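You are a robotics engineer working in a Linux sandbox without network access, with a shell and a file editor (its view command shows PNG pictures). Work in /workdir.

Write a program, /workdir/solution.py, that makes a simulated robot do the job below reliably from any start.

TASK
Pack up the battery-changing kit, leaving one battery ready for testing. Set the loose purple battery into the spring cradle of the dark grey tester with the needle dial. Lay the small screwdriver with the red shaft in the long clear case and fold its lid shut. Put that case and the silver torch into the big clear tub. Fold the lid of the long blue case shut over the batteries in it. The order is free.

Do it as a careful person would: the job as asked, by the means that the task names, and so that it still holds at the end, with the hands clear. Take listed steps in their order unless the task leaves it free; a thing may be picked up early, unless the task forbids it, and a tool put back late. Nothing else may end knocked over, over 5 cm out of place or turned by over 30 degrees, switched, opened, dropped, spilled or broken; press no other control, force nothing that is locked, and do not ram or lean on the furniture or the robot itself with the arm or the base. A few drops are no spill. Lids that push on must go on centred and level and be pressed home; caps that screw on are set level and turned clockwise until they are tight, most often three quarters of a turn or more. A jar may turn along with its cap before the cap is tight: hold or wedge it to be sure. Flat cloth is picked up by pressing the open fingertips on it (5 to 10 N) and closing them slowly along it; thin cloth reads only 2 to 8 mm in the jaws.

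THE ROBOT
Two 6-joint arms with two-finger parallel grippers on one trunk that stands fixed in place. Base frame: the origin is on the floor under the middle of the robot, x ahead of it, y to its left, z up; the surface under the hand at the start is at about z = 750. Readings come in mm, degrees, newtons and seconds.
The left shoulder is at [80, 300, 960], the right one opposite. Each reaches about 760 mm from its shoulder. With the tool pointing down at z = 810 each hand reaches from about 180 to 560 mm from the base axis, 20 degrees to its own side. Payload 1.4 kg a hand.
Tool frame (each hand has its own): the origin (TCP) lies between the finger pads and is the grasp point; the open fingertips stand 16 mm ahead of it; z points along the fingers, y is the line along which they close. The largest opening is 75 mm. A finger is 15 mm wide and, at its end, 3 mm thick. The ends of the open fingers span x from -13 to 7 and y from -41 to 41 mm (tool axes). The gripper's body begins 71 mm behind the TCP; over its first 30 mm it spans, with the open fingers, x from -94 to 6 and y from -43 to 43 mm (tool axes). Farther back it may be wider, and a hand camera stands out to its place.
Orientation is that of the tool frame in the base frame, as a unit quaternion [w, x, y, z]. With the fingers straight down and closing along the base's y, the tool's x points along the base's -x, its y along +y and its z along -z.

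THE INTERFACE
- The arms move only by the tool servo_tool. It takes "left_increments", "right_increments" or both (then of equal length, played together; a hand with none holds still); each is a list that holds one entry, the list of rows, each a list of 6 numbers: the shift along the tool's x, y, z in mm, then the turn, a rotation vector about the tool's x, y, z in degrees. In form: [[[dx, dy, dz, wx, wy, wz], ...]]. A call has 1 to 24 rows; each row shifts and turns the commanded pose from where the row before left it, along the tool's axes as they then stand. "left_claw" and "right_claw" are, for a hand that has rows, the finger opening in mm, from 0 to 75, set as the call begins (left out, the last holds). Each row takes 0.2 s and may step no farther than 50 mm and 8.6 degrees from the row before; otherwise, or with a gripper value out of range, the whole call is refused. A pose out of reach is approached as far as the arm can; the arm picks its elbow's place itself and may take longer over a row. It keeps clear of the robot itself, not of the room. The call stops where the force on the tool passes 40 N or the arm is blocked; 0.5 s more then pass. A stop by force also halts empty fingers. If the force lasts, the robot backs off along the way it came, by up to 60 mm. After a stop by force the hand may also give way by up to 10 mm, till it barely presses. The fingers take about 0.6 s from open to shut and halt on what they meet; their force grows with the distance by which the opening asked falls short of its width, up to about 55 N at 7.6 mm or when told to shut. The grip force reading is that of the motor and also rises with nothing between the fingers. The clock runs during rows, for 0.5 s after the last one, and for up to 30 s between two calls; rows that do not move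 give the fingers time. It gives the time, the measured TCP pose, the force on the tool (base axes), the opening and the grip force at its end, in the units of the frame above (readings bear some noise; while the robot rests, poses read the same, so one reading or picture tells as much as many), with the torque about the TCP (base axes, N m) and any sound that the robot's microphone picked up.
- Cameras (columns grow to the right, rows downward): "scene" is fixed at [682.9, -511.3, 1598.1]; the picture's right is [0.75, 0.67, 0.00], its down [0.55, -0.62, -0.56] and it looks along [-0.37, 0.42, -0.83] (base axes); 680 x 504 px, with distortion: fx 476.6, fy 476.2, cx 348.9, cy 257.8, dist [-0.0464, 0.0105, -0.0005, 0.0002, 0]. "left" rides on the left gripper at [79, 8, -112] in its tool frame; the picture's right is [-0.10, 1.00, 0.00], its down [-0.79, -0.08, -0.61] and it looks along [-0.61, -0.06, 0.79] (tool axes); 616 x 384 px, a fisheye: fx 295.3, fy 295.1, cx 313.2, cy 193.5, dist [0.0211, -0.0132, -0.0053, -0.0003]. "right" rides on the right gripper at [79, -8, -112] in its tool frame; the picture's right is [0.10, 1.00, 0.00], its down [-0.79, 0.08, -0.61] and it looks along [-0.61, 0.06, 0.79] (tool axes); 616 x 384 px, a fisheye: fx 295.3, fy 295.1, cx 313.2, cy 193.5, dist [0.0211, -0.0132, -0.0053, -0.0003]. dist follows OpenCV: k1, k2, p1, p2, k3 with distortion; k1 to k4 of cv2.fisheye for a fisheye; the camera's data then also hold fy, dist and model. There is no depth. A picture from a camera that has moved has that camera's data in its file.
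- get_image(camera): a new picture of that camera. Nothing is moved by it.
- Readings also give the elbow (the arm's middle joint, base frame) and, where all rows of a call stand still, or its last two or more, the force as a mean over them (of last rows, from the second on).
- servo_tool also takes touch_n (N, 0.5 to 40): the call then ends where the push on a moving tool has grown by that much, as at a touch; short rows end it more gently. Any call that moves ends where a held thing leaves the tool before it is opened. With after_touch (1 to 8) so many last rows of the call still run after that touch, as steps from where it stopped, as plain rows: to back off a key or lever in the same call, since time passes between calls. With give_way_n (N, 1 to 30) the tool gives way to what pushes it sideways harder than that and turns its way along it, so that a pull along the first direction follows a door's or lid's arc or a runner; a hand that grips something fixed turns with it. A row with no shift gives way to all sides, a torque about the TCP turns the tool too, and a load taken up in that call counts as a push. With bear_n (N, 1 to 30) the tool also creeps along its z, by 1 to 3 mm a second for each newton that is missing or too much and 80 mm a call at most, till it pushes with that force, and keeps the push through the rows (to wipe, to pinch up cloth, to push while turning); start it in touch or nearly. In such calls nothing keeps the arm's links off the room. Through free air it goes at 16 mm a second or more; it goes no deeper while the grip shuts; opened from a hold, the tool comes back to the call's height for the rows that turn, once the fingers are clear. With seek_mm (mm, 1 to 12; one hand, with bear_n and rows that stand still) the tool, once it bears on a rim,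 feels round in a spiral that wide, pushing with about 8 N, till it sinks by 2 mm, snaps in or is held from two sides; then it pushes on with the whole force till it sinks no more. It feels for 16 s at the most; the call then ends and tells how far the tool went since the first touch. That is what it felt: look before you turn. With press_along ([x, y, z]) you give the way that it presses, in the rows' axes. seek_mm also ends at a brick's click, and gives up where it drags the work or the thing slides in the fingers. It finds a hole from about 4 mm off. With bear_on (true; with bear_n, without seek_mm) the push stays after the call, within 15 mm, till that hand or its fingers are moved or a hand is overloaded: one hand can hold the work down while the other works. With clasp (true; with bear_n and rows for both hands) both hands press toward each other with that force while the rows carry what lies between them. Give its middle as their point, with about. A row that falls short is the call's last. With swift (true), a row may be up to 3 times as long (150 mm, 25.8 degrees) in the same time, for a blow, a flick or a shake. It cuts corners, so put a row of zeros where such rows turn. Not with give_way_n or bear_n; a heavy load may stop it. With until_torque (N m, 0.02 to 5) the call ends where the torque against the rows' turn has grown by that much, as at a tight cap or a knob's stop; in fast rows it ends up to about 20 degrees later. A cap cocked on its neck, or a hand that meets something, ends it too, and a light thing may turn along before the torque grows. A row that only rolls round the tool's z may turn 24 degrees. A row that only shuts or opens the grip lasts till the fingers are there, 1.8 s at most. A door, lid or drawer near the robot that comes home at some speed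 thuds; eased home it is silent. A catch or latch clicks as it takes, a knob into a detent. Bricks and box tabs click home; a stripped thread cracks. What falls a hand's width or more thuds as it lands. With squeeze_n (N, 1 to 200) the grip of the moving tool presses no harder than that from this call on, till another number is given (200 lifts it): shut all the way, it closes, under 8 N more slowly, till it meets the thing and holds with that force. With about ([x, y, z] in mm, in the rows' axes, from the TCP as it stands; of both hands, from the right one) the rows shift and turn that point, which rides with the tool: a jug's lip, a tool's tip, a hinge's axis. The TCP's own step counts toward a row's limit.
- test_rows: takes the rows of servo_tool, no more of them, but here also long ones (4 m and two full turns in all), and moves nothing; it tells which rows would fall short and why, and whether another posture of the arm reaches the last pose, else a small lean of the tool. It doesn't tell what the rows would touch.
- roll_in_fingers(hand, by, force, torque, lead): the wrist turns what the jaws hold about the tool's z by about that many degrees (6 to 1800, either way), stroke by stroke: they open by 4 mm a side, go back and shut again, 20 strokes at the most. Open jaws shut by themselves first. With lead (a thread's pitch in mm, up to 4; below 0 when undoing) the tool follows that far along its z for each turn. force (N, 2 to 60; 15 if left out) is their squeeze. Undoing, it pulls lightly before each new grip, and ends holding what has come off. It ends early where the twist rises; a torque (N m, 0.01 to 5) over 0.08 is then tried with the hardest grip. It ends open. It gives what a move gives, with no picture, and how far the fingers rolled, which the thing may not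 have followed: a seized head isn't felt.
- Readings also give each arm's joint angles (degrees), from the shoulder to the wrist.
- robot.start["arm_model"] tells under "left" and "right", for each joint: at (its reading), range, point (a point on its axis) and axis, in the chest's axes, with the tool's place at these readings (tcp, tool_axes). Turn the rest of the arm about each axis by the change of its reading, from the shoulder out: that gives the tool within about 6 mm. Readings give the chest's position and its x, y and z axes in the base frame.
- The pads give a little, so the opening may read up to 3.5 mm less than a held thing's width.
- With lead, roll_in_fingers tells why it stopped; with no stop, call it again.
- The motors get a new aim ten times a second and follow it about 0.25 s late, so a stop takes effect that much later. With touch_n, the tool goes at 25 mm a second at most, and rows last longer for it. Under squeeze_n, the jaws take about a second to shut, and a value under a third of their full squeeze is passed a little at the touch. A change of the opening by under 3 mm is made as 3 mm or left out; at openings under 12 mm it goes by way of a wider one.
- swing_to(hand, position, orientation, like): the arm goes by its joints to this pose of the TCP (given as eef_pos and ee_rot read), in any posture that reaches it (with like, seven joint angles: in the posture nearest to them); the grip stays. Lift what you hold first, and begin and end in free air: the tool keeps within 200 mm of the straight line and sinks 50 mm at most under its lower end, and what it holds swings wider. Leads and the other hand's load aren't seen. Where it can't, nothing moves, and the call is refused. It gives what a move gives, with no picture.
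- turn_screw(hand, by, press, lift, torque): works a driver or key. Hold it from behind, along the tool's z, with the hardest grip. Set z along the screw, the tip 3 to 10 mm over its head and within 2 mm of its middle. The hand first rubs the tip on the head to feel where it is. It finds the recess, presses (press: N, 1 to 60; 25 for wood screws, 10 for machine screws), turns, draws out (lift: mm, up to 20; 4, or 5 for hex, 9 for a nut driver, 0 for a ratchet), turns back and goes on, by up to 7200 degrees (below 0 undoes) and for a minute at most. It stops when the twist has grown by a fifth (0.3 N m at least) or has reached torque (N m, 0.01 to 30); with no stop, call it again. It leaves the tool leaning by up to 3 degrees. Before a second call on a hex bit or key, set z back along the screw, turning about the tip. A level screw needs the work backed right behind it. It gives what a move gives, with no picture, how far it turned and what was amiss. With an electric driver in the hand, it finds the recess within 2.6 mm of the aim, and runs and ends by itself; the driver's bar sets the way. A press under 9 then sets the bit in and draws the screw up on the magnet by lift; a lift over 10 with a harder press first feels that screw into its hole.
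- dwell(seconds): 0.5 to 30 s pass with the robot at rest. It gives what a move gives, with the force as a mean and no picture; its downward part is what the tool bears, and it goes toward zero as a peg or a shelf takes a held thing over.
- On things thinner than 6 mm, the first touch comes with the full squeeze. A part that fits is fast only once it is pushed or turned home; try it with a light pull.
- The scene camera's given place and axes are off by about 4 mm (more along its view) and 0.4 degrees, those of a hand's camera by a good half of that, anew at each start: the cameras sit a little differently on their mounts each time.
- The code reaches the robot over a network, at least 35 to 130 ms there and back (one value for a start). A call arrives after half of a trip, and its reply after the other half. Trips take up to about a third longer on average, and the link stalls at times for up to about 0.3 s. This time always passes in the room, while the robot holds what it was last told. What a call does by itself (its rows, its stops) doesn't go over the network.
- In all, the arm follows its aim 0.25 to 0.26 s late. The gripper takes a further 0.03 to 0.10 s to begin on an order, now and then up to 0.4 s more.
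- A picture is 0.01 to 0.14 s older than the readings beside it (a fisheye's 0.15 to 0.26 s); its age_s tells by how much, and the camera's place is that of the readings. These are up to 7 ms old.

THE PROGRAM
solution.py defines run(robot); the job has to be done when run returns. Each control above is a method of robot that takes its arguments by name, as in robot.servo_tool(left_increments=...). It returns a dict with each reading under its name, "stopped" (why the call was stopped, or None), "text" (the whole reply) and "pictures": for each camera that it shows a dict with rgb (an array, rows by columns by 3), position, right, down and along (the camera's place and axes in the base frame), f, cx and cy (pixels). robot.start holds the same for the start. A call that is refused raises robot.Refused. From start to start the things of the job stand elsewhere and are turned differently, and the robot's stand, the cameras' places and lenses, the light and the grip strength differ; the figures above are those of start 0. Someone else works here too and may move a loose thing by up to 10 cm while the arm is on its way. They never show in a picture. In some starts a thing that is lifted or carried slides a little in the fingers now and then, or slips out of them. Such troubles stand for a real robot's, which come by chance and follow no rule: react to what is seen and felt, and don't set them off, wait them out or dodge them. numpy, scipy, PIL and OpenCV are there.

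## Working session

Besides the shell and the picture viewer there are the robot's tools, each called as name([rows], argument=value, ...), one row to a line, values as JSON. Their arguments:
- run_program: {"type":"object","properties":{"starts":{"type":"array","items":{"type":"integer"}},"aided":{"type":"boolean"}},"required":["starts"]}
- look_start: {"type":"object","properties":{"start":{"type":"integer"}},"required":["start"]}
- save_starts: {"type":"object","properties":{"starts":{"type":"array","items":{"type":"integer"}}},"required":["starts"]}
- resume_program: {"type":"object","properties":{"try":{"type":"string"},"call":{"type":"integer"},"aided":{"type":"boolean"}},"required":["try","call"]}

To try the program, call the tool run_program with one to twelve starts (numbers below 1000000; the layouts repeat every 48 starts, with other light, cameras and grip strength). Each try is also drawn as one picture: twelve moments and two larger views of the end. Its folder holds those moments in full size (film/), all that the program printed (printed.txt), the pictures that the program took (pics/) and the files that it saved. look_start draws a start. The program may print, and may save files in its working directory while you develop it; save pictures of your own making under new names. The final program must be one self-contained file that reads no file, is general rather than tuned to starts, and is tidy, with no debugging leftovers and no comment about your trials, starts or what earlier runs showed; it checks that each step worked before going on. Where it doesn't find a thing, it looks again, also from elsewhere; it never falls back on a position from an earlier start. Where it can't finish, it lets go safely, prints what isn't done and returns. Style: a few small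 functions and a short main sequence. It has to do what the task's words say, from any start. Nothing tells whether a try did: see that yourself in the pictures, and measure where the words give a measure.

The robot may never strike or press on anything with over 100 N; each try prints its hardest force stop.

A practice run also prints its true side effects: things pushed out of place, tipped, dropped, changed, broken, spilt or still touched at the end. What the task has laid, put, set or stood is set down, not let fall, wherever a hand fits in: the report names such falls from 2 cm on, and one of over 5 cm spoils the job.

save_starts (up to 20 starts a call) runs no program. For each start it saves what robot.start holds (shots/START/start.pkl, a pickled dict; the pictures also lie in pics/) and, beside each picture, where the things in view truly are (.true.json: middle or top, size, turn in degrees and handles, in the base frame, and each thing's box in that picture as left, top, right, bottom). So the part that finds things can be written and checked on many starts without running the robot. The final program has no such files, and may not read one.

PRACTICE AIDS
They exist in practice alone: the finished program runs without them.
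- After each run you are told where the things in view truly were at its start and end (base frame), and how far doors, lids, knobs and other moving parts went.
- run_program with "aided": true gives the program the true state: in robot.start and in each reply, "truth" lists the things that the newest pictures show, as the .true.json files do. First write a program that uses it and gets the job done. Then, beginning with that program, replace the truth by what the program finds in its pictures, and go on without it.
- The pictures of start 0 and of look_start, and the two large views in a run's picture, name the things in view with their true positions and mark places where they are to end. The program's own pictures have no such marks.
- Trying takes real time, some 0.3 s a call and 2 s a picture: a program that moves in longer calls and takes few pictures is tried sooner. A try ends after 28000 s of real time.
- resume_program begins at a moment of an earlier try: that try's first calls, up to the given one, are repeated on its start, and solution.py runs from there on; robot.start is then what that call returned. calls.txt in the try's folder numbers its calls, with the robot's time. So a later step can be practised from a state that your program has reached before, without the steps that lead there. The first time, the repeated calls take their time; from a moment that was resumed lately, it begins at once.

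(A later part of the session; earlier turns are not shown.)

```bash
cd /workdir && cat src/g_arm.py src/h_bench.py
```

```text
# ---------------------------------------------------------------- moving an arm

class Arm:
    """Moves one hand to true poses, making up for the friction in its soft joints."""
    FRICTION = np.array([0.36, 0.65, 0.3, 0.22, 0.38, 0.3])     # degrees that a joint trails its aim

    def __init__(self, robot, side):
        self.robot, self.side, self.chain = robot, side, Chain(robot.start, side)
        self.motors = self.chain.home
        self.note(robot.start)
        self.aim = self.motors = self.reading
        self.adrift = False
        self.way_out = [shift(40 * Z) @ self.pose]
        self.take(None)

    def take(self, thing, hold=None):
        self.held, self.hold = thing, hold
        self.load, self.weight = (thing.as_load(hold), thing.grasp.weight * Z) if thing else (NOTHING, 0 * Z)

    def inward(self, pose):
        """The level direction from a pose to the arm's foot."""
        return unit((self.chain.points[0] - pose[:3, 3]) * [1, 1, 0])

    def note(self, reply):
        w, *xyz = reply[f"{self.side}_ee_rot"]
        pose = frame(Rotation.from_quat([*xyz, w]).as_matrix().T, reply[f"{self.side}_eef_pos"])
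        self.read(pose, np.array(reply[f"{self.side}_joint angles"])[self.chain.used])
        self.gap, self.reply = reply[f"{self.side}_finger_gap"], reply

    def read(self, pose, seed):
        """Takes in a reading of the tool's pose; the joints follow their readings only beyond their play."""
        self.reading = self.chain.inverse(pose, seed)[0]
        self.motors = np.clip(self.motors, self.reading - self.chain.PLAY, self.reading + self.chain.PLAY)

    @property
    def links(self):
        return self.motors + self.chain.sag(self.motors)

    @property
    def pose(self):
        return self.chain.true_pose(self.links, self.chain.errors)

    def body(self):
        """The arm, its hand and its load as balls in the base frame."""
        joints = self.chain.forward(self.motors)[1]
        links = np.linspace(joints[:-1], joints[1:], 10).reshape(-1, 3)
        return np.vstack([balls(links, 55), placed(self.pose, np.vstack([hand_shape(int(self.gap)), self.load]))])

    def rows(self, start, end):
        step = inv(self.chain.forward(start)[0]) @ self.chain.forward(end)[0]
        if norm(step[:3, 3]) < 49 and norm(angles(step)) < 8.5:
            return [np.r_[step[:3, 3], angles(step)].tolist()]
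        return self.rows(start, (start + end) / 2) + self.rows((start + end) / 2, end)

    def send(self, aims, claw=None, **options):
        rows = [row for start, end in zip([self.aim, *aims], aims) for row in self.rows(start, end)]
        if claw is not None:
            options[f"{self.side}_claw"] = float(claw)
        for aim in aims:
            self.motors = np.clip(self.motors, aim - self.FRICTION - 0.2, aim + self.FRICTION + 0.2)
        for first in range(0, len(rows), 24):
            self.note(self.robot.servo_tool(**{f"{self.side}_increments": [rows[first:first + 24]]}, **options))
            hitch = self.reply["stopped"] or ("out of reach" in self.reply["text"] and "a pose is out of reach")
            if hitch:
                break
        self.aim, self.adrift = (self.reading, True) if hitch else (aims[-1], self.adrift)
        self.check_load()
        if hitch and "left the tool" in hitch:
            self.send(aims[np.argmin(norm(np.subtract(aims, self.reading), axis=1)):])
        elif hitch:
            raise Trouble(f"the {self.side} arm stopped: {hitch}")

    def check_load(self):
        if self.held and self.gap < self.held.grasp.width - 7:
            thing = self.held
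            thing.lay(self.pose @ self.hold, TABLE)
            thing.known = False
            self.take(None)
            raise Trouble(f"the {thing.name} slipped out of the fingers")

    def resting_aim(self):
        """The aim that just bears the load where the arm stands."""
        return self.motors + self.chain.strain(self.motors, self.weight)

    def drive(self, targets, rest=0, forces=None, **options):
        """Takes the motors through the targets, aiming ahead of them by their friction and by the force to bear with at each."""
        lag, aims = np.clip(self.aim - self.resting_aim(), -self.FRICTION - 0.6, self.FRICTION + 0.6), []
        for start, end, force in zip([self.motors, *targets], targets, forces or itertools.repeat(0 * Z)):
            lag = np.clip(lag + 4 * (end - start), np.minimum(lag, -self.FRICTION), np.maximum(lag, self.FRICTION))
            aims.append(end + lag + self.chain.strain(end, force + self.weight))
        self.send(aims + aims[-1:] * rest, **options)

    def follow(self, poses, **options):
        targets = [self.motors]
        for pose in poses:
            targets.append(self.chain.motors_for(pose, targets[-1])[0])
        self.drive(targets[1:], **options)

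    def slide(self, goal, pace=20, **options):
        """Goes straight to a pose; pace is the length of a row."""
        self.follow(between(self.pose, goal, pace), **options)
        if norm(difference(goal, self.pose)[:3]) > 12:
            raise Trouble(f"something is in the way of the {self.side} hand")

    def settle(self, goal, tolerance=1.5, tries=4):
        """Corrects what is left of the way to a pose, and gives how far off the hand has stayed."""
        for _ in range(tries):
            miss = difference(goal, self.pose)
            if norm(miss[:3]) < tolerance and norm(miss[3:]) < 1.5:
                break
            self.follow([goal])
        return norm(difference(goal, self.pose)[:3])

    def press(self, pose, force):
        """Goes to a pose and bears there with a force; gives how far above the pose the hand has stayed."""
        motors = self.chain.motors_for(pose, self.motors)[0]
        strain = self.chain.strain(motors, force)
        end = motors + strain + np.clip(strain, -self.FRICTION, self.FRICTION)
        self.send([self.aim + share * (end - self.aim) for share in (0.35, 0.7, 1, 1, 1)])
        return self.pose[2, 3] - pose[2, 3]

    def relax(self):
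        """Stops pushing on whatever the hand touches."""
        if abs(self.aim - self.resting_aim()).max() > 0.25:
            self.send([self.resting_aim()] * 2)

    def swing(self, end, **options):
        """Goes through free air to the motors' angles, lifting the shoulder on the way if the hand would dip."""
        self.withdraw()
        if self.adrift:
            self.anchor()
        shape = np.vstack([hand_shape(75), self.load])

        def path(shares, lift):
            return self.motors + np.outer(shares, end - self.motors) - np.outer(np.sin(np.pi * shares), [0, lift, 0, 0, 0, 0])

        for lift in range(0, 30, 3):
            poses = [self.chain.true_pose(q + self.chain.sag(q), self.chain.errors) for q in path(np.linspace(0, 1, 11), lift)]
            heights = [lowest(pose, shape) for pose in poses]
            if min(heights) > min(FREE_AIR, heights[0], heights[-1]) - 5:
                break
        steps = np.array([difference(*pair) for pair in zip(poses, poses[1:])])
        count = int(10 * max(norm(steps[:, :3], axis=1).max() / 42, norm(steps[:, 3:], axis=1).max() / 8)) + 1
        paces = np.cumsum([0.4] + [1] * count + [0.4])
        self.drive(path(paces / paces[-1], lift), rest=2, **options)
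        if abs(end - self.motors).max() > 6:
            raise Trouble(f"the {self.side} arm fell short of a pose")

    def anchor(self):
        """Gives the arm a known aim again: the sum of its rows drifts, and a stop takes the aim away."""
        self.aim, self.adrift = self.resting_aim(), False
        pose = self.chain.forward(self.aim)[0]
        *xyz, w = Rotation.from_matrix(pose[:3, :3]).as_quat().tolist()
        self.note(self.robot.swing_to(hand=self.side, position=pose[:3, 3].tolist(), orientation=[w, *xyz],
                                      like=self.reply[f"{self.side}_joint angles"]))

    def withdraw(self, **options):
        """Goes back up to free air the way it came down."""
        if self.way_out:
            stations = [self.pose] + self.way_out
            self.way_out = stations[-1:]
            self.follow([pose for leg, pace in zip(zip(stations, stations[1:]), (12, 25, 25)) for pose in between(*leg, pace)], **options)
            self.way_out = []

    def set_jaws(self, opening, **options):
        self.relax()
        self.send([self.aim], claw=opening, **options)
# ---------------------------------------------------------------- the bench: both arms and the things

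class Grasp(NamedTuple):
    """How a thing is taken across its length."""
    stations: tuple     # where along it
    height: float       # of the gripped line above its underside
    depth: float        # how far ahead of the TCP that line lies
    width: float
    opening: float      # of the jaws as they come down round it
    release: float      # of the jaws as they let it go
    rolls: tuple        # how far the hand may lean sideways as it picks
    weight: float = 0   # in newtons
    keep_off: float = 0  # how far the fingers stay from its middle


class Thing:
    """A thing of the job; sure is the agreement from which a sighting of it counts."""

    def __init__(self, name, kind, sure, grasp=None):
        self.name, self.kind, self.sure, self.grasp = name, kind, sure, grasp
        self.pose, self.known, self.contents, self.vain_searches = None, False, [], 0
        self.drift = np.zeros(3)        # how far the robot's own work has shifted it

    def move_to(self, pose, dragged=False):
        """Notes a new pose; a leap that was not dragged is taken for someone else's doing."""
        for thing in self.contents:
            thing.move_to(pose @ inv(self.pose) @ thing.pose)
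        if self.pose is not None and (dragged or norm(pose[:3, 3] - self.pose[:3, 3]) < 30):
            self.drift += pose[:3, 3] - self.pose[:3, 3]
        self.pose = pose

    def lay(self, line, base):
        """Notes that it lies on a floor of the given height, under the line along which it was held."""
        self.move_to(shift([*line[:2, 3], base]) @ turn(heading(line[:3, 0]) * Z))

    def find(self, views, area=None, margin=0.0, freedoms=FLAT):
        """Looks for it within the area, or else round its last place, and tells whether it was seen."""
        base, hints = (TABLE, []) if self.pose is None else (self.pose[2, 3], [self.pose])
        reach = 115 + np.ptp(self.kind.bulk[:, 0]) / 2
        area = area or (self.pose[:2, 3] - reach, self.pose[:2, 3] + reach)
        sighting = search(self.kind, views, area, base, hints, freedoms)
        if sighting.agreement < self.sure + margin:
            return False
        self.move_to(sighting.pose)
        self.known = True
        return True

    def find_in_place(self, views):
        """Tells whether it can be made out just where it is expected."""
        sighting = fit_outline(self.kind, self.pose, views)
        if sighting.agreement > self.sure - 0.15:
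            self.move_to(sighting.pose)
        return sighting.agreement > self.sure - 0.15

    def points(self):
        return apply(self.pose, self.kind.bulk)

    def as_load(self, hold):
        """Its shape in the frame of the tool that holds it."""
        corners = np.vstack([part[0] for part in self.kind.parts])
        return balls(apply(hold @ shift(-self.grasp.height * Z), np.vstack([corners[::3], self.kind.bulk[::13]])))


class Bench:
    LOOKOUTS = np.array([           # joint angles from which either hand overlooks its half of the table
        (8, 5, 105, 84, 90, 0), (48, 22, 84, 80, 80, 25), (25, 36, 64, 72, 100, -15),
        (3, 24, 86, 52, 90, -65), (-20, 16, 94, 78, 84, 5)])
    PARKED = np.array([-68, 21, 90, 68, 90, 0])

    def __init__(self, robot):
        self.robot, self.arms = robot, [Arm(robot, side) for side in ("left", "right")]
        self.screwdriver = Thing("screwdriver", SCREWDRIVER, 0.65, Grasp((-15, -40), 6.5, 11, 13, 28, 23, (0, 10, 20)))
        self.torch = Thing("torch", TORCH, 0.45, Grasp((-20, -45, 5), 17, 3, 30, 46, 38, (0, 12, 24), 1.9))
        self.battery = Thing("battery", BATTERY, 0.6, Grasp((-15, -10, 0, 12), 7, 12.5, 14, 25, 19, (0, 10, 20, 30)))
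        self.clear_case = Thing("clear case", CLEAR_OPEN, 0.5, Grasp((26, -26, 38, -38), 14, 8, 68, 75, 75, (0, 6, 12), 0.9, 18))
        self.blue_case = Thing("blue case", BLUE_OPEN, 0.5)
        self.tester = Thing("tester", TESTER, 0.55)
        self.tub = Thing("tub", TUB, 0.55)
        self.things = [value for value in vars(self).values() if isinstance(value, Thing)]
        self.calibration = self.area = self.at_work = None

    def survey(self):
        """Shows the table to both hands' cameras, calibrates the arms on these pictures and finds the things."""
        views = []
        for arm in self.arms[::-1]:
            own = [View(self.robot.start["pictures"][arm.side], arm.chain, arm.links)]
            for lookout in self.LOOKOUTS:
                arm.swing(lookout)
                own.append(self.picture(arm))
            arm.swing(self.PARKED)
            find_fingertips(arm.chain, own)
            views += own
        views.append(self.picture())
        self.calibration = Calibration([arm.chain for arm in self.arms], views)
        self.area = work_area(views)
        for thing in self.things:
            thing.find(views, self.area)

    def use(self, arm):
        """Gets the other arm out of the way."""
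        if self.at_work not in (arm, None):
            self.at_work.swing(self.PARKED)
        self.at_work = arm

    def stand_clear(self):
        self.use(None)

    def picture(self, arm=None):
        camera = arm.side if arm else "scene"
        picture = self.robot.get_image(camera=camera)["pictures"][camera]
        if not arm:
            return View(picture)
        arm.read(camera_pose(picture) @ inv(arm.chain.mount), arm.motors)
        return View(picture, arm.chain, arm.links, arm.gap)

    def look(self, arm):
        """A view from a hand's camera, which also serves to keep the calibration up to date."""
        view = self.picture(arm)
        self.calibration.add(view)
        if arm.held:
            view.hide(placed(arm.pose @ arm.hold @ shift(-arm.held.grasp.height * Z), balls(arm.held.kind.bulk, 4)))
        return view

    def overlook(self):
        """A view from the scene camera."""
        view = self.picture()
        view.pose = self.calibration.survey[-1].pose
        for arm in self.arms:
            view.hide(arm.body())
        return view

    def locate(self, *needed):
        """Looks again for all things whose place is not known, since they may be needed or in the way."""
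        for thing in self.things:
            if not thing.known and thing.vain_searches < 2 and not self.seek(thing):
                thing.vain_searches += 1
        for thing in needed:
            if not thing.known:
                raise Trouble(f"the {thing.name} is nowhere to be seen")

    def seek(self, thing):
        """Looks for a thing from more and more places."""
        last_place = np.array([400, 1, TABLE]) if thing.pose is None else thing.pose[:3, 3]
        views = []
        for arm in [arm for arm in self.arms if arm.held] or sorted(self.arms, key=lambda arm: norm(arm.chain.points[0] - last_place)):
            self.use(arm)
            for lookout in sorted(self.LOOKOUTS, key=lambda q: norm(arm.chain.forward(q)[0][:3, 3] - last_place)):
                arm.swing(lookout, claw=None if arm.held else 75)
                views += [self.look(arm)]
                if len(views) > 1 and thing.find(views + [self.overlook()], self.area, margin=0.15):
                    return True
        return thing.find(views + [self.overlook()], self.area)

    def confirm(self, thing, views):
        """Checks that a thing is still about where it was, and gives the small correction of its pose."""
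        before, points = thing.pose, thing.points()
        thing.known = thing.find(views, margin=-0.15) and norm(thing.points() - points, axis=1).max() < 15
        if not thing.known:
            raise Trouble(f"the {thing.name} is not where it was")
        return thing.pose @ inv(before)

    def mind_others(self, views, *own):
        """Makes sure that none of the other things on the table has been moved, maybe into the way."""
        for thing in self.things:
            if thing.known and thing not in own and thing.pose[2, 3] < TABLE + 1:
                before, agreement = thing.pose, fit_outline(thing.kind, thing.pose, views).agreement
                if agreement < thing.sure and thing.find(views, margin=max(0.65, agreement + 0.25) - thing.sure):
                    if norm(difference(thing.pose, before)[:3]) > 15:
                        raise Trouble(f"the {thing.name} has been moved")
                    thing.move_to(before)

    def room(self, *without):
        return Room([thing.points() for thing in self.things if thing.known and thing not in without])
```

```bash
cd /workdir && cat src/i_carry.py src/k_main.py; tail -n 20 runs/034_start38/printed.txt
```

```text
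# ---------------------------------------------------------------- planning to pick and place

BUDGET = 45
VIA_TABLE = Route(9)        # stands for laying a thing down somewhere else first


class Plan(NamedTuple):
    """A hold is the pose, in the tool's frame, of the line along which a thing is gripped."""
    cost: float
    arm: Arm
    hold: np.ndarray
    route: Route


class Detour(NamedTuple):
    cost: float
    plan: Plan
    pose: np.ndarray


class Spots(NamedTuple):
    """Where a thing may be laid: (cost, pose) pairs, the height of the floor there, and the room round it.

    sequel is a pose that the thing is to be brought to from there, rolls are the (cost, angle)
    pairs by which the hand has to lean sideways, and it has to grip behind the station.
    """
    poses: list
    floor: float
    room: Room
    sequel: np.ndarray = None
    rolls: tuple = ()
    station: float = np.inf


def both_ways(values):
    return np.unique([sign * value for value in values for sign in (1, -1)])


def holds(grasp):
    """The ways to hold a thing, as (cost, hold) pairs."""
    for x, flip, pitch in itertools.product(grasp.stations, (0, 180), both_ways((0, 11, 22, 32, 42))):
        hold = shift(grasp.depth * Z) @ inv(shift(x * X) @ turn(pitch * Y) @ turn(flip * Z) @ DOWN)
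        covered = apply(inv(hold), [[5, 0, 16], [6, 0, 0], [-5, 0, 16], [-20, 0, 1]])[:, 0]
        if not grasp.keep_off or min(covered * np.sign(x)) > grasp.keep_off:
            yield abs(abs(x) - abs(grasp.stations[0])) / 20 + (pitch / 20) ** 2, hold


def tools_at(thing, poses, hold, rolls):
    """The tool's poses with the held thing at each of the poses and the hand leaning sideways by each roll."""
    leans = np.array([shift(thing.grasp.height * Z) @ turn(roll * X) @ inv(hold) for roll in rolls])
    return (np.array(poses)[:, None] @ leans).reshape(-1, 4, 4)


def pick_route(arm, thing, pose, hold, room, budget):
    rolls = both_ways(thing.grasp.rolls)
    wanted = tools_at(thing, [pose], hold, rolls)
    goals = raised(wanted, hand_shape(thing.grasp.width + 2), pose[2, 3] + 1)
    shallow = (goals - wanted)[:, 2, 3] / abs(apply(inv(hold), [[5, 0, 16], [-5, 0, 16]])[:, 2].min())
    costs = np.where(shallow < 0.65, 5 * (rolls / rolls.max()) ** 2 + 12 * shallow ** 2, np.inf)
    return best_route(arm.chain, costs, goals, hand_shape(thing.grasp.opening), room, budget)


def place_route(arm, thing, hold, spots, budget):
    if apply(inv(hold), thing.grasp.depth * Z)[0] > spots.station:
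        return None
    hand, load = hand_shape(thing.grasp.release), thing.as_load(hold)
    ease, most = (25, 43) if max(thing.grasp.rolls) > 15 else (13, 27)
    leans = spots.rolls or [((roll / ease) ** 2, roll) for roll in (0, 10, 19, 27, 35, 43) if roll <= most]
    roll_costs, rolls = zip(*{(cost, sign * roll) for cost, roll in leans for sign in (1, -1)})
    costs, poses = zip(*spots.poses)
    costs = np.add.outer(costs, roll_costs).ravel()
    goals = raised(tools_at(thing, poses, hold, rolls), np.vstack([hand, load]), spots.floor)
    if spots.sequel is not None:
        ends = tools_at(thing, [spots.sequel], hold, rolls)
        costs = costs + np.where(arm.chain.may_reach(shift(-8 * arm.inward(ends[0])) @ ends),
                                 spots.room.crowding(ends, hand[hand[:, 2] < -5]), np.inf)
    brushing = load + 0.1 * (load.mean(0) - load)
    return best_route(arm.chain, costs, goals, np.vstack([hand, brushing]), spots.room, budget, balls(load[:, :3], 2))


def plan_carry(bench, thing, spots, budget=BUDGET, detour=VIA_TABLE):
    """The best arm, hold and way to pick a thing up so that it can be laid on one of the spots."""
    room = bench.room(thing)

    def rate(option, budget):
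        arm, hold = option
        pick = pick_route(arm, thing, thing.pose, hold, room, budget) or detour
        place = pick and place_route(arm, thing, hold, spots, budget - pick.cost)
        return place and Plan(pick.cost + place.cost, arm, hold, pick)

    return cheapest([(cost, (arm, hold)) for arm in bench.arms for cost, hold in holds(thing.grasp)], rate, budget)


def plan_pick(bench, thing, pose, room):
    """The best arm, hold and way to get the jaws round a thing at a pose."""
    def rate(option, budget):
        route = pick_route(option[0], thing, pose, option[1], room, budget)
        return route and Plan(route.cost, *option, route)

    plan = cheapest([(2 * cost, (arm, hold)) for arm in bench.arms for cost, hold in holds(thing.grasp)], rate, 2 * BUDGET)
    if not plan:
        raise Trouble(f"neither hand reaches the {thing.name}")
    return plan


def table_spots(bench, thing, arm, hold):
    """For each way that a thing may point, the nearest free places on the table where an arm can have it with a hold."""
    room, (edge, _), shape, spots = bench.room(thing), bench.area[0], balls(thing.kind.bulk[::7], 10), []
    for yaw in range(0, 360, 20):
        poses = np.array([flat_pose(*where) for where in lattice(edge + np.arange(60, 400, 40), np.arange(-400, 410, 40), [yaw])])
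        costs = room.crowding(poses, shape) + [norm(difference(pose, thing.pose) / [150, 150, 150, 90, 90, 90]) for pose in poses]
        costs[~arm.chain.may_reach(shift(-25 * arm.inward(thing.pose)) @ tools_at(thing, poses, hold, [0]))] = np.inf
        spots += [(costs[i], poses[i]) for i in np.argsort(costs)[:8]]
    return Spots(spots, TABLE, room)


def plan_detour(bench, thing, plan):
    """A plan to lay a thing where the plan's arm can take it with the plan's hold, and that spot."""
    spots = table_spots(bench, thing, plan.arm, plan.hold)

    def rate(pose, budget):
        pick = pick_route(plan.arm, thing, pose, plan.hold, spots.room, budget)
        first = pick and plan_carry(bench, thing, spots._replace(poses=[(0, pose)]), budget - pick.cost, None)
        return first and Detour(first.cost + pick.cost, first, pose)

    return cheapest(spots.poses, rate, BUDGET)


# ---------------------------------------------------------------- picking and placing

SQUEEZE = 30


def approach(bench, arm, thing, route, close_look=True, claw=None):
    """Goes down a route till just short of its goal, looking at the thing that it leads to; gives the corrected goal."""
    bench.use(arm)
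    arm.swing(arm.chain.motors_for(route.top)[0], claw=None if arm.held else 75)
    arm.anchor()
    views = [bench.look(arm), bench.overlook()]
    bench.mind_others(views, thing, arm.held)
    change = bench.confirm(thing, views) if thing else np.eye(4)
    if claw is not None:
        arm.set_jaws(claw)
    arm.way_out = [route.top]
    arm.slide(change @ route.near, rest=2)
    if thing and close_look:
        change = bench.confirm(thing, [bench.look(arm), bench.overlook()]) @ change
    arm.way_out = [change @ route.near, route.top]
    arm.settle(change @ route.near, tolerance=2)
    return change @ route.goal


def pick(bench, thing, plan):
    arm, grasp = plan.arm, thing.grasp
    goal = approach(bench, arm, thing, plan.route, claw=grasp.opening)
    arm.slide(goal, pace=8)
    if arm.settle(goal) > 5:
        raise Trouble(f"the jaws do not get round the {thing.name}")
    if lowest(goal, hand_shape(grasp.opening)) < thing.pose[2, 3]:
        arm.press(shift(-2 * Z) @ goal, -2 * Z)     # the lower fingertip has to follow the table to get under the thing
    else:
        arm.relax()
    arm.send([arm.aim], claw=0, squeeze_n=SQUEEZE)
    if not grasp.width - 5 < arm.gap < grasp.width + 3:
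        arm.set_jaws(grasp.opening)
        thing.known = False
        raise Trouble(f"the jaws missed the {thing.name}")
    line = inv(arm.pose) @ thing.pose @ shift(grasp.height * Z)
    along, across = unit(line[:3, 0] * [1, 0, 1]), np.sign(line[1, 1]) * Y
    centred = line[:3, 3] - line[:3, 1] * line[1, 3] / line[1, 1]
    arm.take(thing, frame([along, across, np.cross(along, across)], centred))
    arm.way_out = [shift(20 * Z) @ arm.pose] + arm.way_out[1:]


def let_go(arm, base):
    """Opens the jaws as far as there is room for them, and notes where the thing now lies."""
    thing, line = arm.held, arm.pose @ arm.hold
    arm.take(None)
    thing.lay(line, base)
    arm.set_jaws(thing.grasp.release)
    if arm.gap < thing.grasp.release - 2:
        arm.set_jaws(arm.gap)


def lower(arm, goal):
    """Tells whether the load got to its floor; if it has tipped in the fingers, a light grip lets it swing back level."""
    arm.follow(between(arm.pose, goal, 8))
    if arm.settle(goal, tolerance=2, tries=2) > 5:
        arm.set_jaws(0, squeeze_n=6)
        if arm.settle(goal, tolerance=3) > 12:
            arm.set_jaws(0, squeeze_n=SQUEEZE)
            return False
    return True


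def put_down(bench, arm, spots, target=None):
    thing = arm.held
    route = place_route(arm, thing, arm.hold, spots, np.inf)
    if not route:
        raise Trouble(f"there is no way to lay the {thing.name} down as it is held")
    if not lower(arm, approach(bench, arm, target, route)):
        for other in target.contents if target else []:
            other.known = False
        raise Trouble(f"something is in the way of the {thing.name}")
    let_go(arm, spots.floor)
    arm.withdraw(rest=2)
    view = bench.look(arm)
    thing.known = (thing.find_in_place([view]) or (thing is bench.torch and gleams(view, thing.pose))
                   or thing.find([view], margin=-0.15))
    if not thing.known:
        raise Trouble(f"the {thing.name} is not to be seen where it was laid")


def put_back(bench):
    """Lays whatever is in a hand back on the table."""
    for arm in bench.arms:
        if arm.held:
            spots = table_spots(bench, arm.held, arm, arm.hold)
            spots.poses.append((0, flat_pose(*arm.held.pose[:2, 3], heading(arm.held.pose[:3, 0]))))
            put_down(bench, arm, spots)


def take_up(bench, thing, spots):
    """Gets a thing into a hand that can lay it on one of the spots, and gives that hand's arm."""
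    for arm in bench.arms:
        if arm.held is thing and place_route(arm, thing, arm.hold, spots, np.inf):
            return arm
    put_back(bench)
    bench.locate(thing)
    plan = plan_carry(bench, thing, spots)
    if plan and plan.route.goal is None:
        detour = plan_detour(bench, thing, plan)
        if detour:
            pick(bench, thing, detour.plan)
            put_down(bench, detour.plan.arm, Spots([(0, detour.pose)], TABLE, bench.room(thing)))
        plan = plan_carry(bench, thing, spots, detour=None)
    if not plan:
        raise Trouble(f"neither hand can take the {thing.name} to its place")
    pick(bench, thing, plan)
    return plan.arm
# ---------------------------------------------------------------- the job

JOB = {     # each step with its words and the step that it has to wait for
    Bench.survey: ("find the things", None),
    shut_blue_case: ("shut the blue case", Bench.survey),
    stow_screwdriver: ("lay the screwdriver in the clear case", Bench.survey),
    shut_clear_case: ("shut the clear case", stow_screwdriver),
    load_battery: ("set the battery into the tester", Bench.survey),
    stow_case: ("put the clear case into the tub", shut_clear_case),
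    stow_torch: ("put the torch into the tub", Bench.survey),
    return_tub: ("push the tub back to its place", Bench.survey),
}


def attempt(bench, step, tries=4):
    """Takes a step, beginning it anew after trouble, and tells whether it got done."""
    for _ in range(tries):
        try:
            step(bench)
            return True
        except (Trouble, bench.robot.Refused) as trouble:
            print(f"{step.__name__}: {trouble}")
    return False


def run(robot):
    bench, done = Bench(robot), {None}
    for step in 2 * list(JOB):
        if step not in done and JOB[step][1] in done:
            if attempt(bench, step):
                done.add(step)
            else:
                attempt(bench, put_back)
    attempt(bench, Bench.stand_clear)
    for step in JOB:
        if step not in done:
            print("Not done:", JOB[step][0])
    ~~~~^^^^^^^
  File "solution.py", line 1945, in exp
    pick(bench, battery, plan); arm = plan.arm
    ~~~~^^^^^^^^^^^^^^^^^^^^^^
  File "solution.py", line 1338, in pick
    goal = approach(bench, arm, thing, plan.route, claw=grasp.opening)
  File "solution.py", line 1890, in approach
    say(" approach", arm.side, thing and thing.name, "holding", arm.held and arm.held.name, _route(route)); return _approach(bench, arm, thing, route, *a, **k)
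                                                                                                                   ~~~~~~~~~^^^^^^^^^^^^^^^^^^^^^^^^^^^^^^^^^^^
  File "solution.py", line 1320, in approach
    arm.swing(arm.chain.motors_for(route.top)[0], claw=None if arm.held else 75)
              ~~~~~~~~~~~~~~~~~~~~^^^^^^^^^^^
  File "solution.py", line 180, in motors_for
    bearing = heading(apply(pose, WRIST) - self.points[0])
                      ~~~~~^^^^^^^^^^^^^
  File "solution.py", line 69, in apply
    return np.asarray(points) @ pose[:3, :3].T + pose[:3, 3]
                                ~~~~^^^^^^^^
TypeError: 'NoneType' object is not subscriptable
```

```bash
cd /workdir && cat src/j_steps.py
```

```text
# ---------------------------------------------------------------- the steps of the job

CASE_FLOOR, TUB_FLOOR, CRADLE_FLOOR = TABLE + 4, TABLE + 7, TABLE + 10
PLATE, SEAT = 25, 17        # in the tester's frame: the x of the plus contact and the z of a seated battery's axis
TILT = 18                   # of the battery as its plus end goes in


def either_end(pose):
    return [pose, pose @ turn(180 * Z)]


def stow(bench, thing, holder, half_size, choose_spots):
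    """Lays a thing into a holder of the given half length and width, unless it lies there already."""
    def inside():
        return np.all(abs(apply(inv(holder.pose), thing.points())[:, :2]) < half_size)

    bench.locate(holder, thing)
    if not inside():
        spots = choose_spots(bench)
        put_down(bench, take_up(bench, thing, spots), spots, holder)
    if not inside():
        raise Trouble(f"the {thing.name} does not lie in the {holder.name}")
    holder.contents.append(thing)


def screwdriver_spots(bench):
    poses = [(cost, pose) for cost, y in ((0, -8), (0.7, -14)) for pose in either_end(bench.clear_case.pose @ shift([0, y, 4]))]
    return Spots(poses, CASE_FLOOR, bench.room(bench.screwdriver))


def stow_screwdriver(bench):
    stow(bench, bench.screwdriver, bench.clear_case, (106, 34), screwdriver_spots)
    bench.things.remove(bench.screwdriver)


class Stroke(NamedTuple):
    """A route to behind an open lid, and the poses that lead from there down onto the shut lid."""
    cost: float
    arm: Arm
    route: Route
    arc: np.ndarray


def plan_stroke(bench, case, size):
    _, width, height = size
    tips = np.array([apply(case.pose @ hinge(width, height, angle), [0, 13 - width / 2, height + 10])
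                     for angle in np.linspace(120, 0, 13)])
    hand, room, others = hand_shape(0), bench.room(), bench.room(case)

    def rate(option, budget):
        arm, yaw, lean = option
        bearing = heading(tips[6] - arm.chain.points[0])
        arc = np.array([shift(tip) for tip in tips - tips[6]]) @ leaning(arm.chain, tips[6], bearing + yaw, lean) @ shift(-15 * Z)
        if any(arm.chain.reaches(pose) is None for pose in arc[::4]):
            return None
        cost = others.crowding(arc, hand).max()
        route = route_to(arm.chain, arc[0], hand, room, budget - cost)
        return route and Stroke(cost + route.cost, arm, route, arc)

    return cheapest([((lean / 15) ** 2 + abs(yaw) / 100, (arm, yaw, lean)) for arm in bench.arms
                     for yaw in both_ways((0, 35, 70, 100)) for lean in (0, 10, 20, 30, 40)], rate, BUDGET)


def shut_lid(bench, case, size, shut):
    bench.locate(case)
    stroke = plan_stroke(bench, case, size)
    if not stroke:
        raise Trouble(f"neither hand can get behind the lid of the {case.name}")
    arm = stroke.arm
    arc = approach(bench, arm, case, stroke.route, close_look=False, claw=0) @ inv(stroke.arc[0]) @ stroke.arc
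    arm.slide(arc[0], pace=12)
    arm.way_out = [raised(arc[-1], hand_shape(0), FREE_AIR)]
    arm.follow(arc[1:])
    latched = "click" in arm.reply["text"] or any(
        arm.press(shift(-4 * Z) @ arc[-1], -force * Z) < 1 or "click" in arm.reply["text"] for force in (4, 8, 12))
    arm.way_out = [shift(30 * Z) @ arc[-1], stroke.route.top]
    arm.withdraw(rest=2)
    arm.set_jaws(75)
    views = [bench.look(arm), bench.overlook()]
    case.kind = max(case.kind, shut, key=lambda kind: fit_outline(kind, case.pose, views).agreement)
    case.known = case.find(views[:1])
    if case.kind is not shut or not latched:
        raise Trouble(f"the lid of the {case.name} is not shut")


def shut_clear_case(bench):
    shut_lid(bench, bench.clear_case, CLEAR_SIZE, CLEAR_SHUT)


def shut_blue_case(bench):
    shut_lid(bench, bench.blue_case, BLUE_SIZE, BLUE_SHUT)


RIM = Grasp((0,), 108, 0, 14, 40, 40, (0, 6, 12))


def drag_tub(bench, move):
    """Slides the tub over the table by its rim."""
    tub, rim = bench.tub, Thing("tub", TUB, 0, RIM)
    put_back(bench)
    side = min((tub.pose @ turn(angle * Z) for angle in range(0, 360, 90)), key=lambda side: side[0, 1])
    plan = plan_pick(bench, rim, side @ shift([0, 109, 0]) @ turn(-10 * X), bench.room())
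    arm, goal = plan.arm, approach(bench, plan.arm, tub, plan.route, close_look=False, claw=RIM.opening)
    arm.slide(goal, pace=8)
    arm.settle(goal)
    arm.set_jaws(0, squeeze_n=15)
    arm.way_out = [shift(move) @ pose for pose in arm.way_out]
    try:
        arm.slide(shift(move) @ goal, pace=6, rest=2)
    finally:
        arm.set_jaws(RIM.opening)
        tub.move_to(arm.pose @ inv(goal) @ tub.pose, dragged=True)
        tub.lay(tub.pose, TABLE)
        tub.known = False
    bench.locate(tub)


def reach_tub(bench, plan):
    """Gives the outcome of plan(), having pulled the tub nearer if there was none."""
    tub, here, outcome = bench.tub, bench.tub.pose, plan()
    room, shape = bench.room(tub, *tub.contents), balls(tub.kind.bulk, 4)
    arm = min(bench.arms, key=lambda arm: norm(arm.chain.points[0] - here[:3, 3]))
    for length, angle in itertools.product((30, 55, 80, 105), (0, 25, -25, 50, -50)):
        move = apply(turn(angle * Z), length * arm.inward(here))
        if not outcome and room.clearance(between(here, shift(move) @ here, 15), shape).min() > 0:
            tub.move_to(shift(0.8 * move) @ here)
            helps = plan()
            tub.move_to(here)
            if helps:
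                drag_tub(bench, move)
                outcome = plan()
                break
    if not outcome:
        raise Trouble("neither hand reaches into the tub")
    return outcome


def return_tub(bench):
    if norm(bench.tub.drift) > 35:
        drag_tub(bench, -bench.tub.drift)


def case_spots(bench, side):
    poses = [(cost, pose) for cost, y in ((0, -12), (1.5, -24)) for pose in either_end(bench.tub.pose @ turn(side * Z) @ shift([0, y, 7]))]
    return Spots(poses, TUB_FLOOR, bench.room(bench.clear_case))


def torch_spots(bench, case_pose):
    """Places on the tub's floor beside a case that has the given pose."""
    case, tub = bench.clear_case, bench.tub
    lengthwise = 90 * round(heading((inv(tub.pose) @ case_pose)[:3, 0]) / 90)
    side = min((lengthwise, lengthwise + 180), key=lambda side: apply(inv(tub.pose @ turn(side * Z)), case_pose[:3, 3])[1])
    poses = [(abs(x) / 30, pose) for x in (-14, 0, 14) for y in (44, 54, 64)
             for pose in either_end(tub.pose @ turn(side * Z) @ shift([x, y, 7]))]
    others = [thing.points() for thing in bench.things if thing not in (case, bench.torch) and thing.known]
    return Spots(poses, TUB_FLOOR, Room(others + [apply(case_pose, case.kind.bulk)]))


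class Side(NamedTuple):
    cost: float
    angle: float


def choose_case_spots(bench):
    """The case's places on that side of the tub which also leaves a good way in for the torch."""
    def rate(side, budget):
        spots = case_spots(bench, side)
        first = plan_carry(bench, bench.clear_case, spots, budget)
        second = first and plan_carry(bench, bench.torch, torch_spots(bench, spots.poses[0][1]), budget - first.cost)
        return second and Side(first.cost + second.cost, side)

    bench.locate(bench.torch)
    side = reach_tub(bench, lambda: cheapest([(0, 90), (0, 270), (3, 0), (3, 180)], rate, 1.4 * BUDGET))
    return case_spots(bench, side.angle)


def choose_torch_spots(bench):
    reach_tub(bench, lambda: plan_carry(bench, bench.torch, torch_spots(bench, bench.clear_case.pose)))
    return torch_spots(bench, bench.clear_case.pose)


def stow_case(bench):
    stow(bench, bench.clear_case, bench.tub, (125, 125), choose_case_spots)


def stow_torch(bench):
    stow(bench, bench.torch, bench.tub, (125, 125), choose_torch_spots)


def in_cradle(tester, x, z, tilt, y=0.0):
    """The battery's pose with the middle of its plus end at x, y and z and its minus end raised by tilt."""
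    return tester.pose @ shift([x, y, z]) @ turn(tilt * Y) @ shift([-25, 0, -7])


def off_seat(bench):
    """How far the battery's minus and plus ends are from their seats, along the tester's axes."""
    ends = apply(inv(bench.tester.pose) @ bench.battery.pose, [[-25, 0, 7], [25, 0, 7]])
    return ends - [[PLATE - 50, 0, SEAT], [PLATE, 0, SEAT]]


def between_contacts(bench):
    return np.all(abs(off_seat(bench)) < [[4, 6, 13], [4, 6, 10]])


def on_cradle(bench):
    return np.all(abs(off_seat(bench)) < 18) and not any(arm.held is bench.battery for arm in bench.arms)


def rises_freely(bench, arm, move):
    """Lifts the hand a little out of the cradle and tells whether the tester stayed; if not, goes back down."""
    start, before = arm.pose, bench.look(arm)
    arm.slide(shift(move) @ start, pace=3, rest=5)
    if not came_along(apply(bench.tester.pose, block((-50, -22, 20), (50, 18, 20), 1)), before, bench.look(arm)):
        return True
    arm.slide(start, pace=3, rest=5)
    return False


def slip_out(bench, arm):
    """Lets go of the battery and draws the fingers out gently, as one of them may stick between it and a rail."""
    let_go(arm, CRADLE_FLOOR + 2)
    arm.send(6 * [arm.aim])
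    fingers = arm.pose[:3, 2]
    for steep in (0.5, 0, 1.5, 0):
        if rises_freely(bench, arm, 18 * unit(steep * Z - fingers)):
            break
    arm.way_out[0] = shift(15 * unit(Z - fingers)) @ arm.pose
    arm.withdraw()


def meet_plate(bench, arm, grip):
    """Slides the battery along the cradle till it nudges the plate; gives the grip, corrected if it has slid in the fingers."""
    tester = bench.tester
    for lift in (2, 3.5, 3.5, 2, 2):
        before = tester.pose
        arm.slide(in_cradle(tester, PLATE + 2, SEAT + lift, TILT) @ grip, pace=3, rest=2)
        bench.confirm(tester, [bench.look(arm)])
        touched = apply(inv(before), tester.pose[:3, 3])[0] > 0.8
        beyond = apply(inv(tester.pose) @ arm.pose @ inv(grip), [25, 0, 7])[0] - PLATE
        if touched and abs(beyond) < 2:
            return grip
        if touched or beyond > 1:
            grip = shift(beyond * X) @ grip
    raise Trouble("the battery does not get to the plate")


def insert_battery(bench):
    """Sets the battery's plus end against the cradle's plate and levels it, which pushes the spring back."""
    battery, tester = bench.battery, bench.tester
    if norm(tester.drift) > 38:
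        raise Trouble("another try would push the tester out of its place")
    entry = PLATE - 6, SEAT + 3, TILT
    spots = Spots([(0, in_cradle(tester, *entry))], CRADLE_FLOOR, bench.room(battery),
                  in_cradle(tester, PLATE + 6, SEAT + 2, 3), ((0, 42), (2, 36)), station=-6)
    arm = take_up(bench, battery, spots)
    goal = approach(bench, arm, tester, place_route(arm, battery, arm.hold, spots, np.inf))
    grip = inv(in_cradle(tester, *entry)) @ goal
    arm.slide(shift(7 * Z) @ goal, pace=8)
    arm.settle(shift(7 * Z) @ goal)
    arm.slide(goal, pace=3)
    arm.settle(goal, tolerance=2, tries=2)
    grip = meet_plate(bench, arm, grip)
    push = apply(tester.pose, [0.15, 0.15 * np.sign(goal[:3, 2] @ tester.pose[:3, 1]), -1]) - tester.pose[:3, 3]
    arm.follow([in_cradle(tester, PLATE + 1, SEAT, tilt) @ grip for tilt in (TILT, TILT, 16, 14, 12, 10, 8, 7)],
               forces=[force * push for force in (1, 2, 3, 4, 5, 6, 6, 6)], rest=2)
    slip_out(bench, arm)


def free_battery(bench):
    """Lays a battery that lies askew in the cradle back on the table, unless the spring has hold of it."""
    battery = bench.battery
    plan = plan_pick(bench, battery, battery.pose, bench.room(battery))
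    pick(bench, battery, plan)
    if rises_freely(bench, plan.arm, 16 * Z):
        put_back(bench)
    else:
        slip_out(bench, plan.arm)


ASTRIDE = Grasp((0,), 7, 21, 9, 9, 9, (0, 10, 19, 27, 35, 43))


def plan_press(bench):
    """The best arm and route to bring the fingertips astride the battery in its seat."""
    seat = in_cradle(bench.tester, PLATE, SEAT, 0)
    return plan_pick(bench, Thing("cradle", BATTERY, 0, ASTRIDE), seat, bench.room(bench.battery))


def inspect_cradle(bench):
    """Finds the battery in pictures from two sides, which tell its height too."""
    tester, battery, plan, views = bench.tester, bench.battery, plan_press(bench), []
    arm, top = plan.arm, plan.route.top
    bench.use(arm)
    for distance in (130, 0):
        arm.swing(arm.chain.motors_for(shift(distance * arm.inward(top)) @ top)[0], claw=75)
        views.append(bench.look(arm))
    tester.known, battery.known = tester.find(views), battery.find(views, freedoms=LOOSE)
    if not (tester.known and battery.known):
        raise Trouble("the battery is not to be seen in the tester")
    if between_contacts(bench):
        at_plate = shift(-off_seat(bench)[1, 0] * tester.pose[:3, 0]) @ battery.pose
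        battery.pose = fit_outline(BATTERY, at_plate, views, LOOSE[1:], (5, 3, 3, 3)).pose


def press_battery(bench):
    """Presses the battery down with the fingertips astride it, nearer to its higher end."""
    plan, tester = plan_press(bench), bench.tester
    arm = plan.arm
    minus, plus = off_seat(bench)
    _, y, z = (minus + plus) / 2
    goal = approach(bench, arm, tester, plan.route, claw=ASTRIDE.opening)
    along, across = tester.pose[:3, 0], tester.pose[:3, 1]
    goal = shift(np.clip(1.5 * (plus[2] - minus[2]), -10, 10) * along + np.clip(y, -1.5, 1.5) * across) @ goal
    fingers = unit(goal[:3, 2] - along * (along @ goal[:3, 2]))
    astride = shift((y - np.clip(y, -1.5, 1.5)) * across + z * Z) @ goal
    arm.slide(shift(-10 * fingers) @ astride, pace=8)
    arm.settle(shift(-10 * fingers) @ astride)
    arm.slide(astride, pace=4)
    arm.press(goal, 8 * unit(fingers / 2 - Z))
    arm.relax()
    arm.way_out[0] = shift(-32 * fingers) @ arm.pose
    arm.withdraw()


def load_battery(bench):
    battery, tester = bench.battery, bench.tester
    bench.locate(tester, battery)
    if on_cradle(bench) and not (between_contacts(bench) and off_seat(bench)[0, 2] < 8):
        free_battery(bench)
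    if not on_cradle(bench):
        insert_battery(bench)
    for allowed in (1.4, 1.9, 2.3, 2.8):
        inspect_cradle(bench)
        heights = off_seat(bench)[:, 2]
        if not between_contacts(bench):
            break
        if heights.mean() < allowed and heights.max() < allowed + 1.6:
            return
        press_battery(bench)
    raise Trouble("the battery does not sit in the cradle")
```

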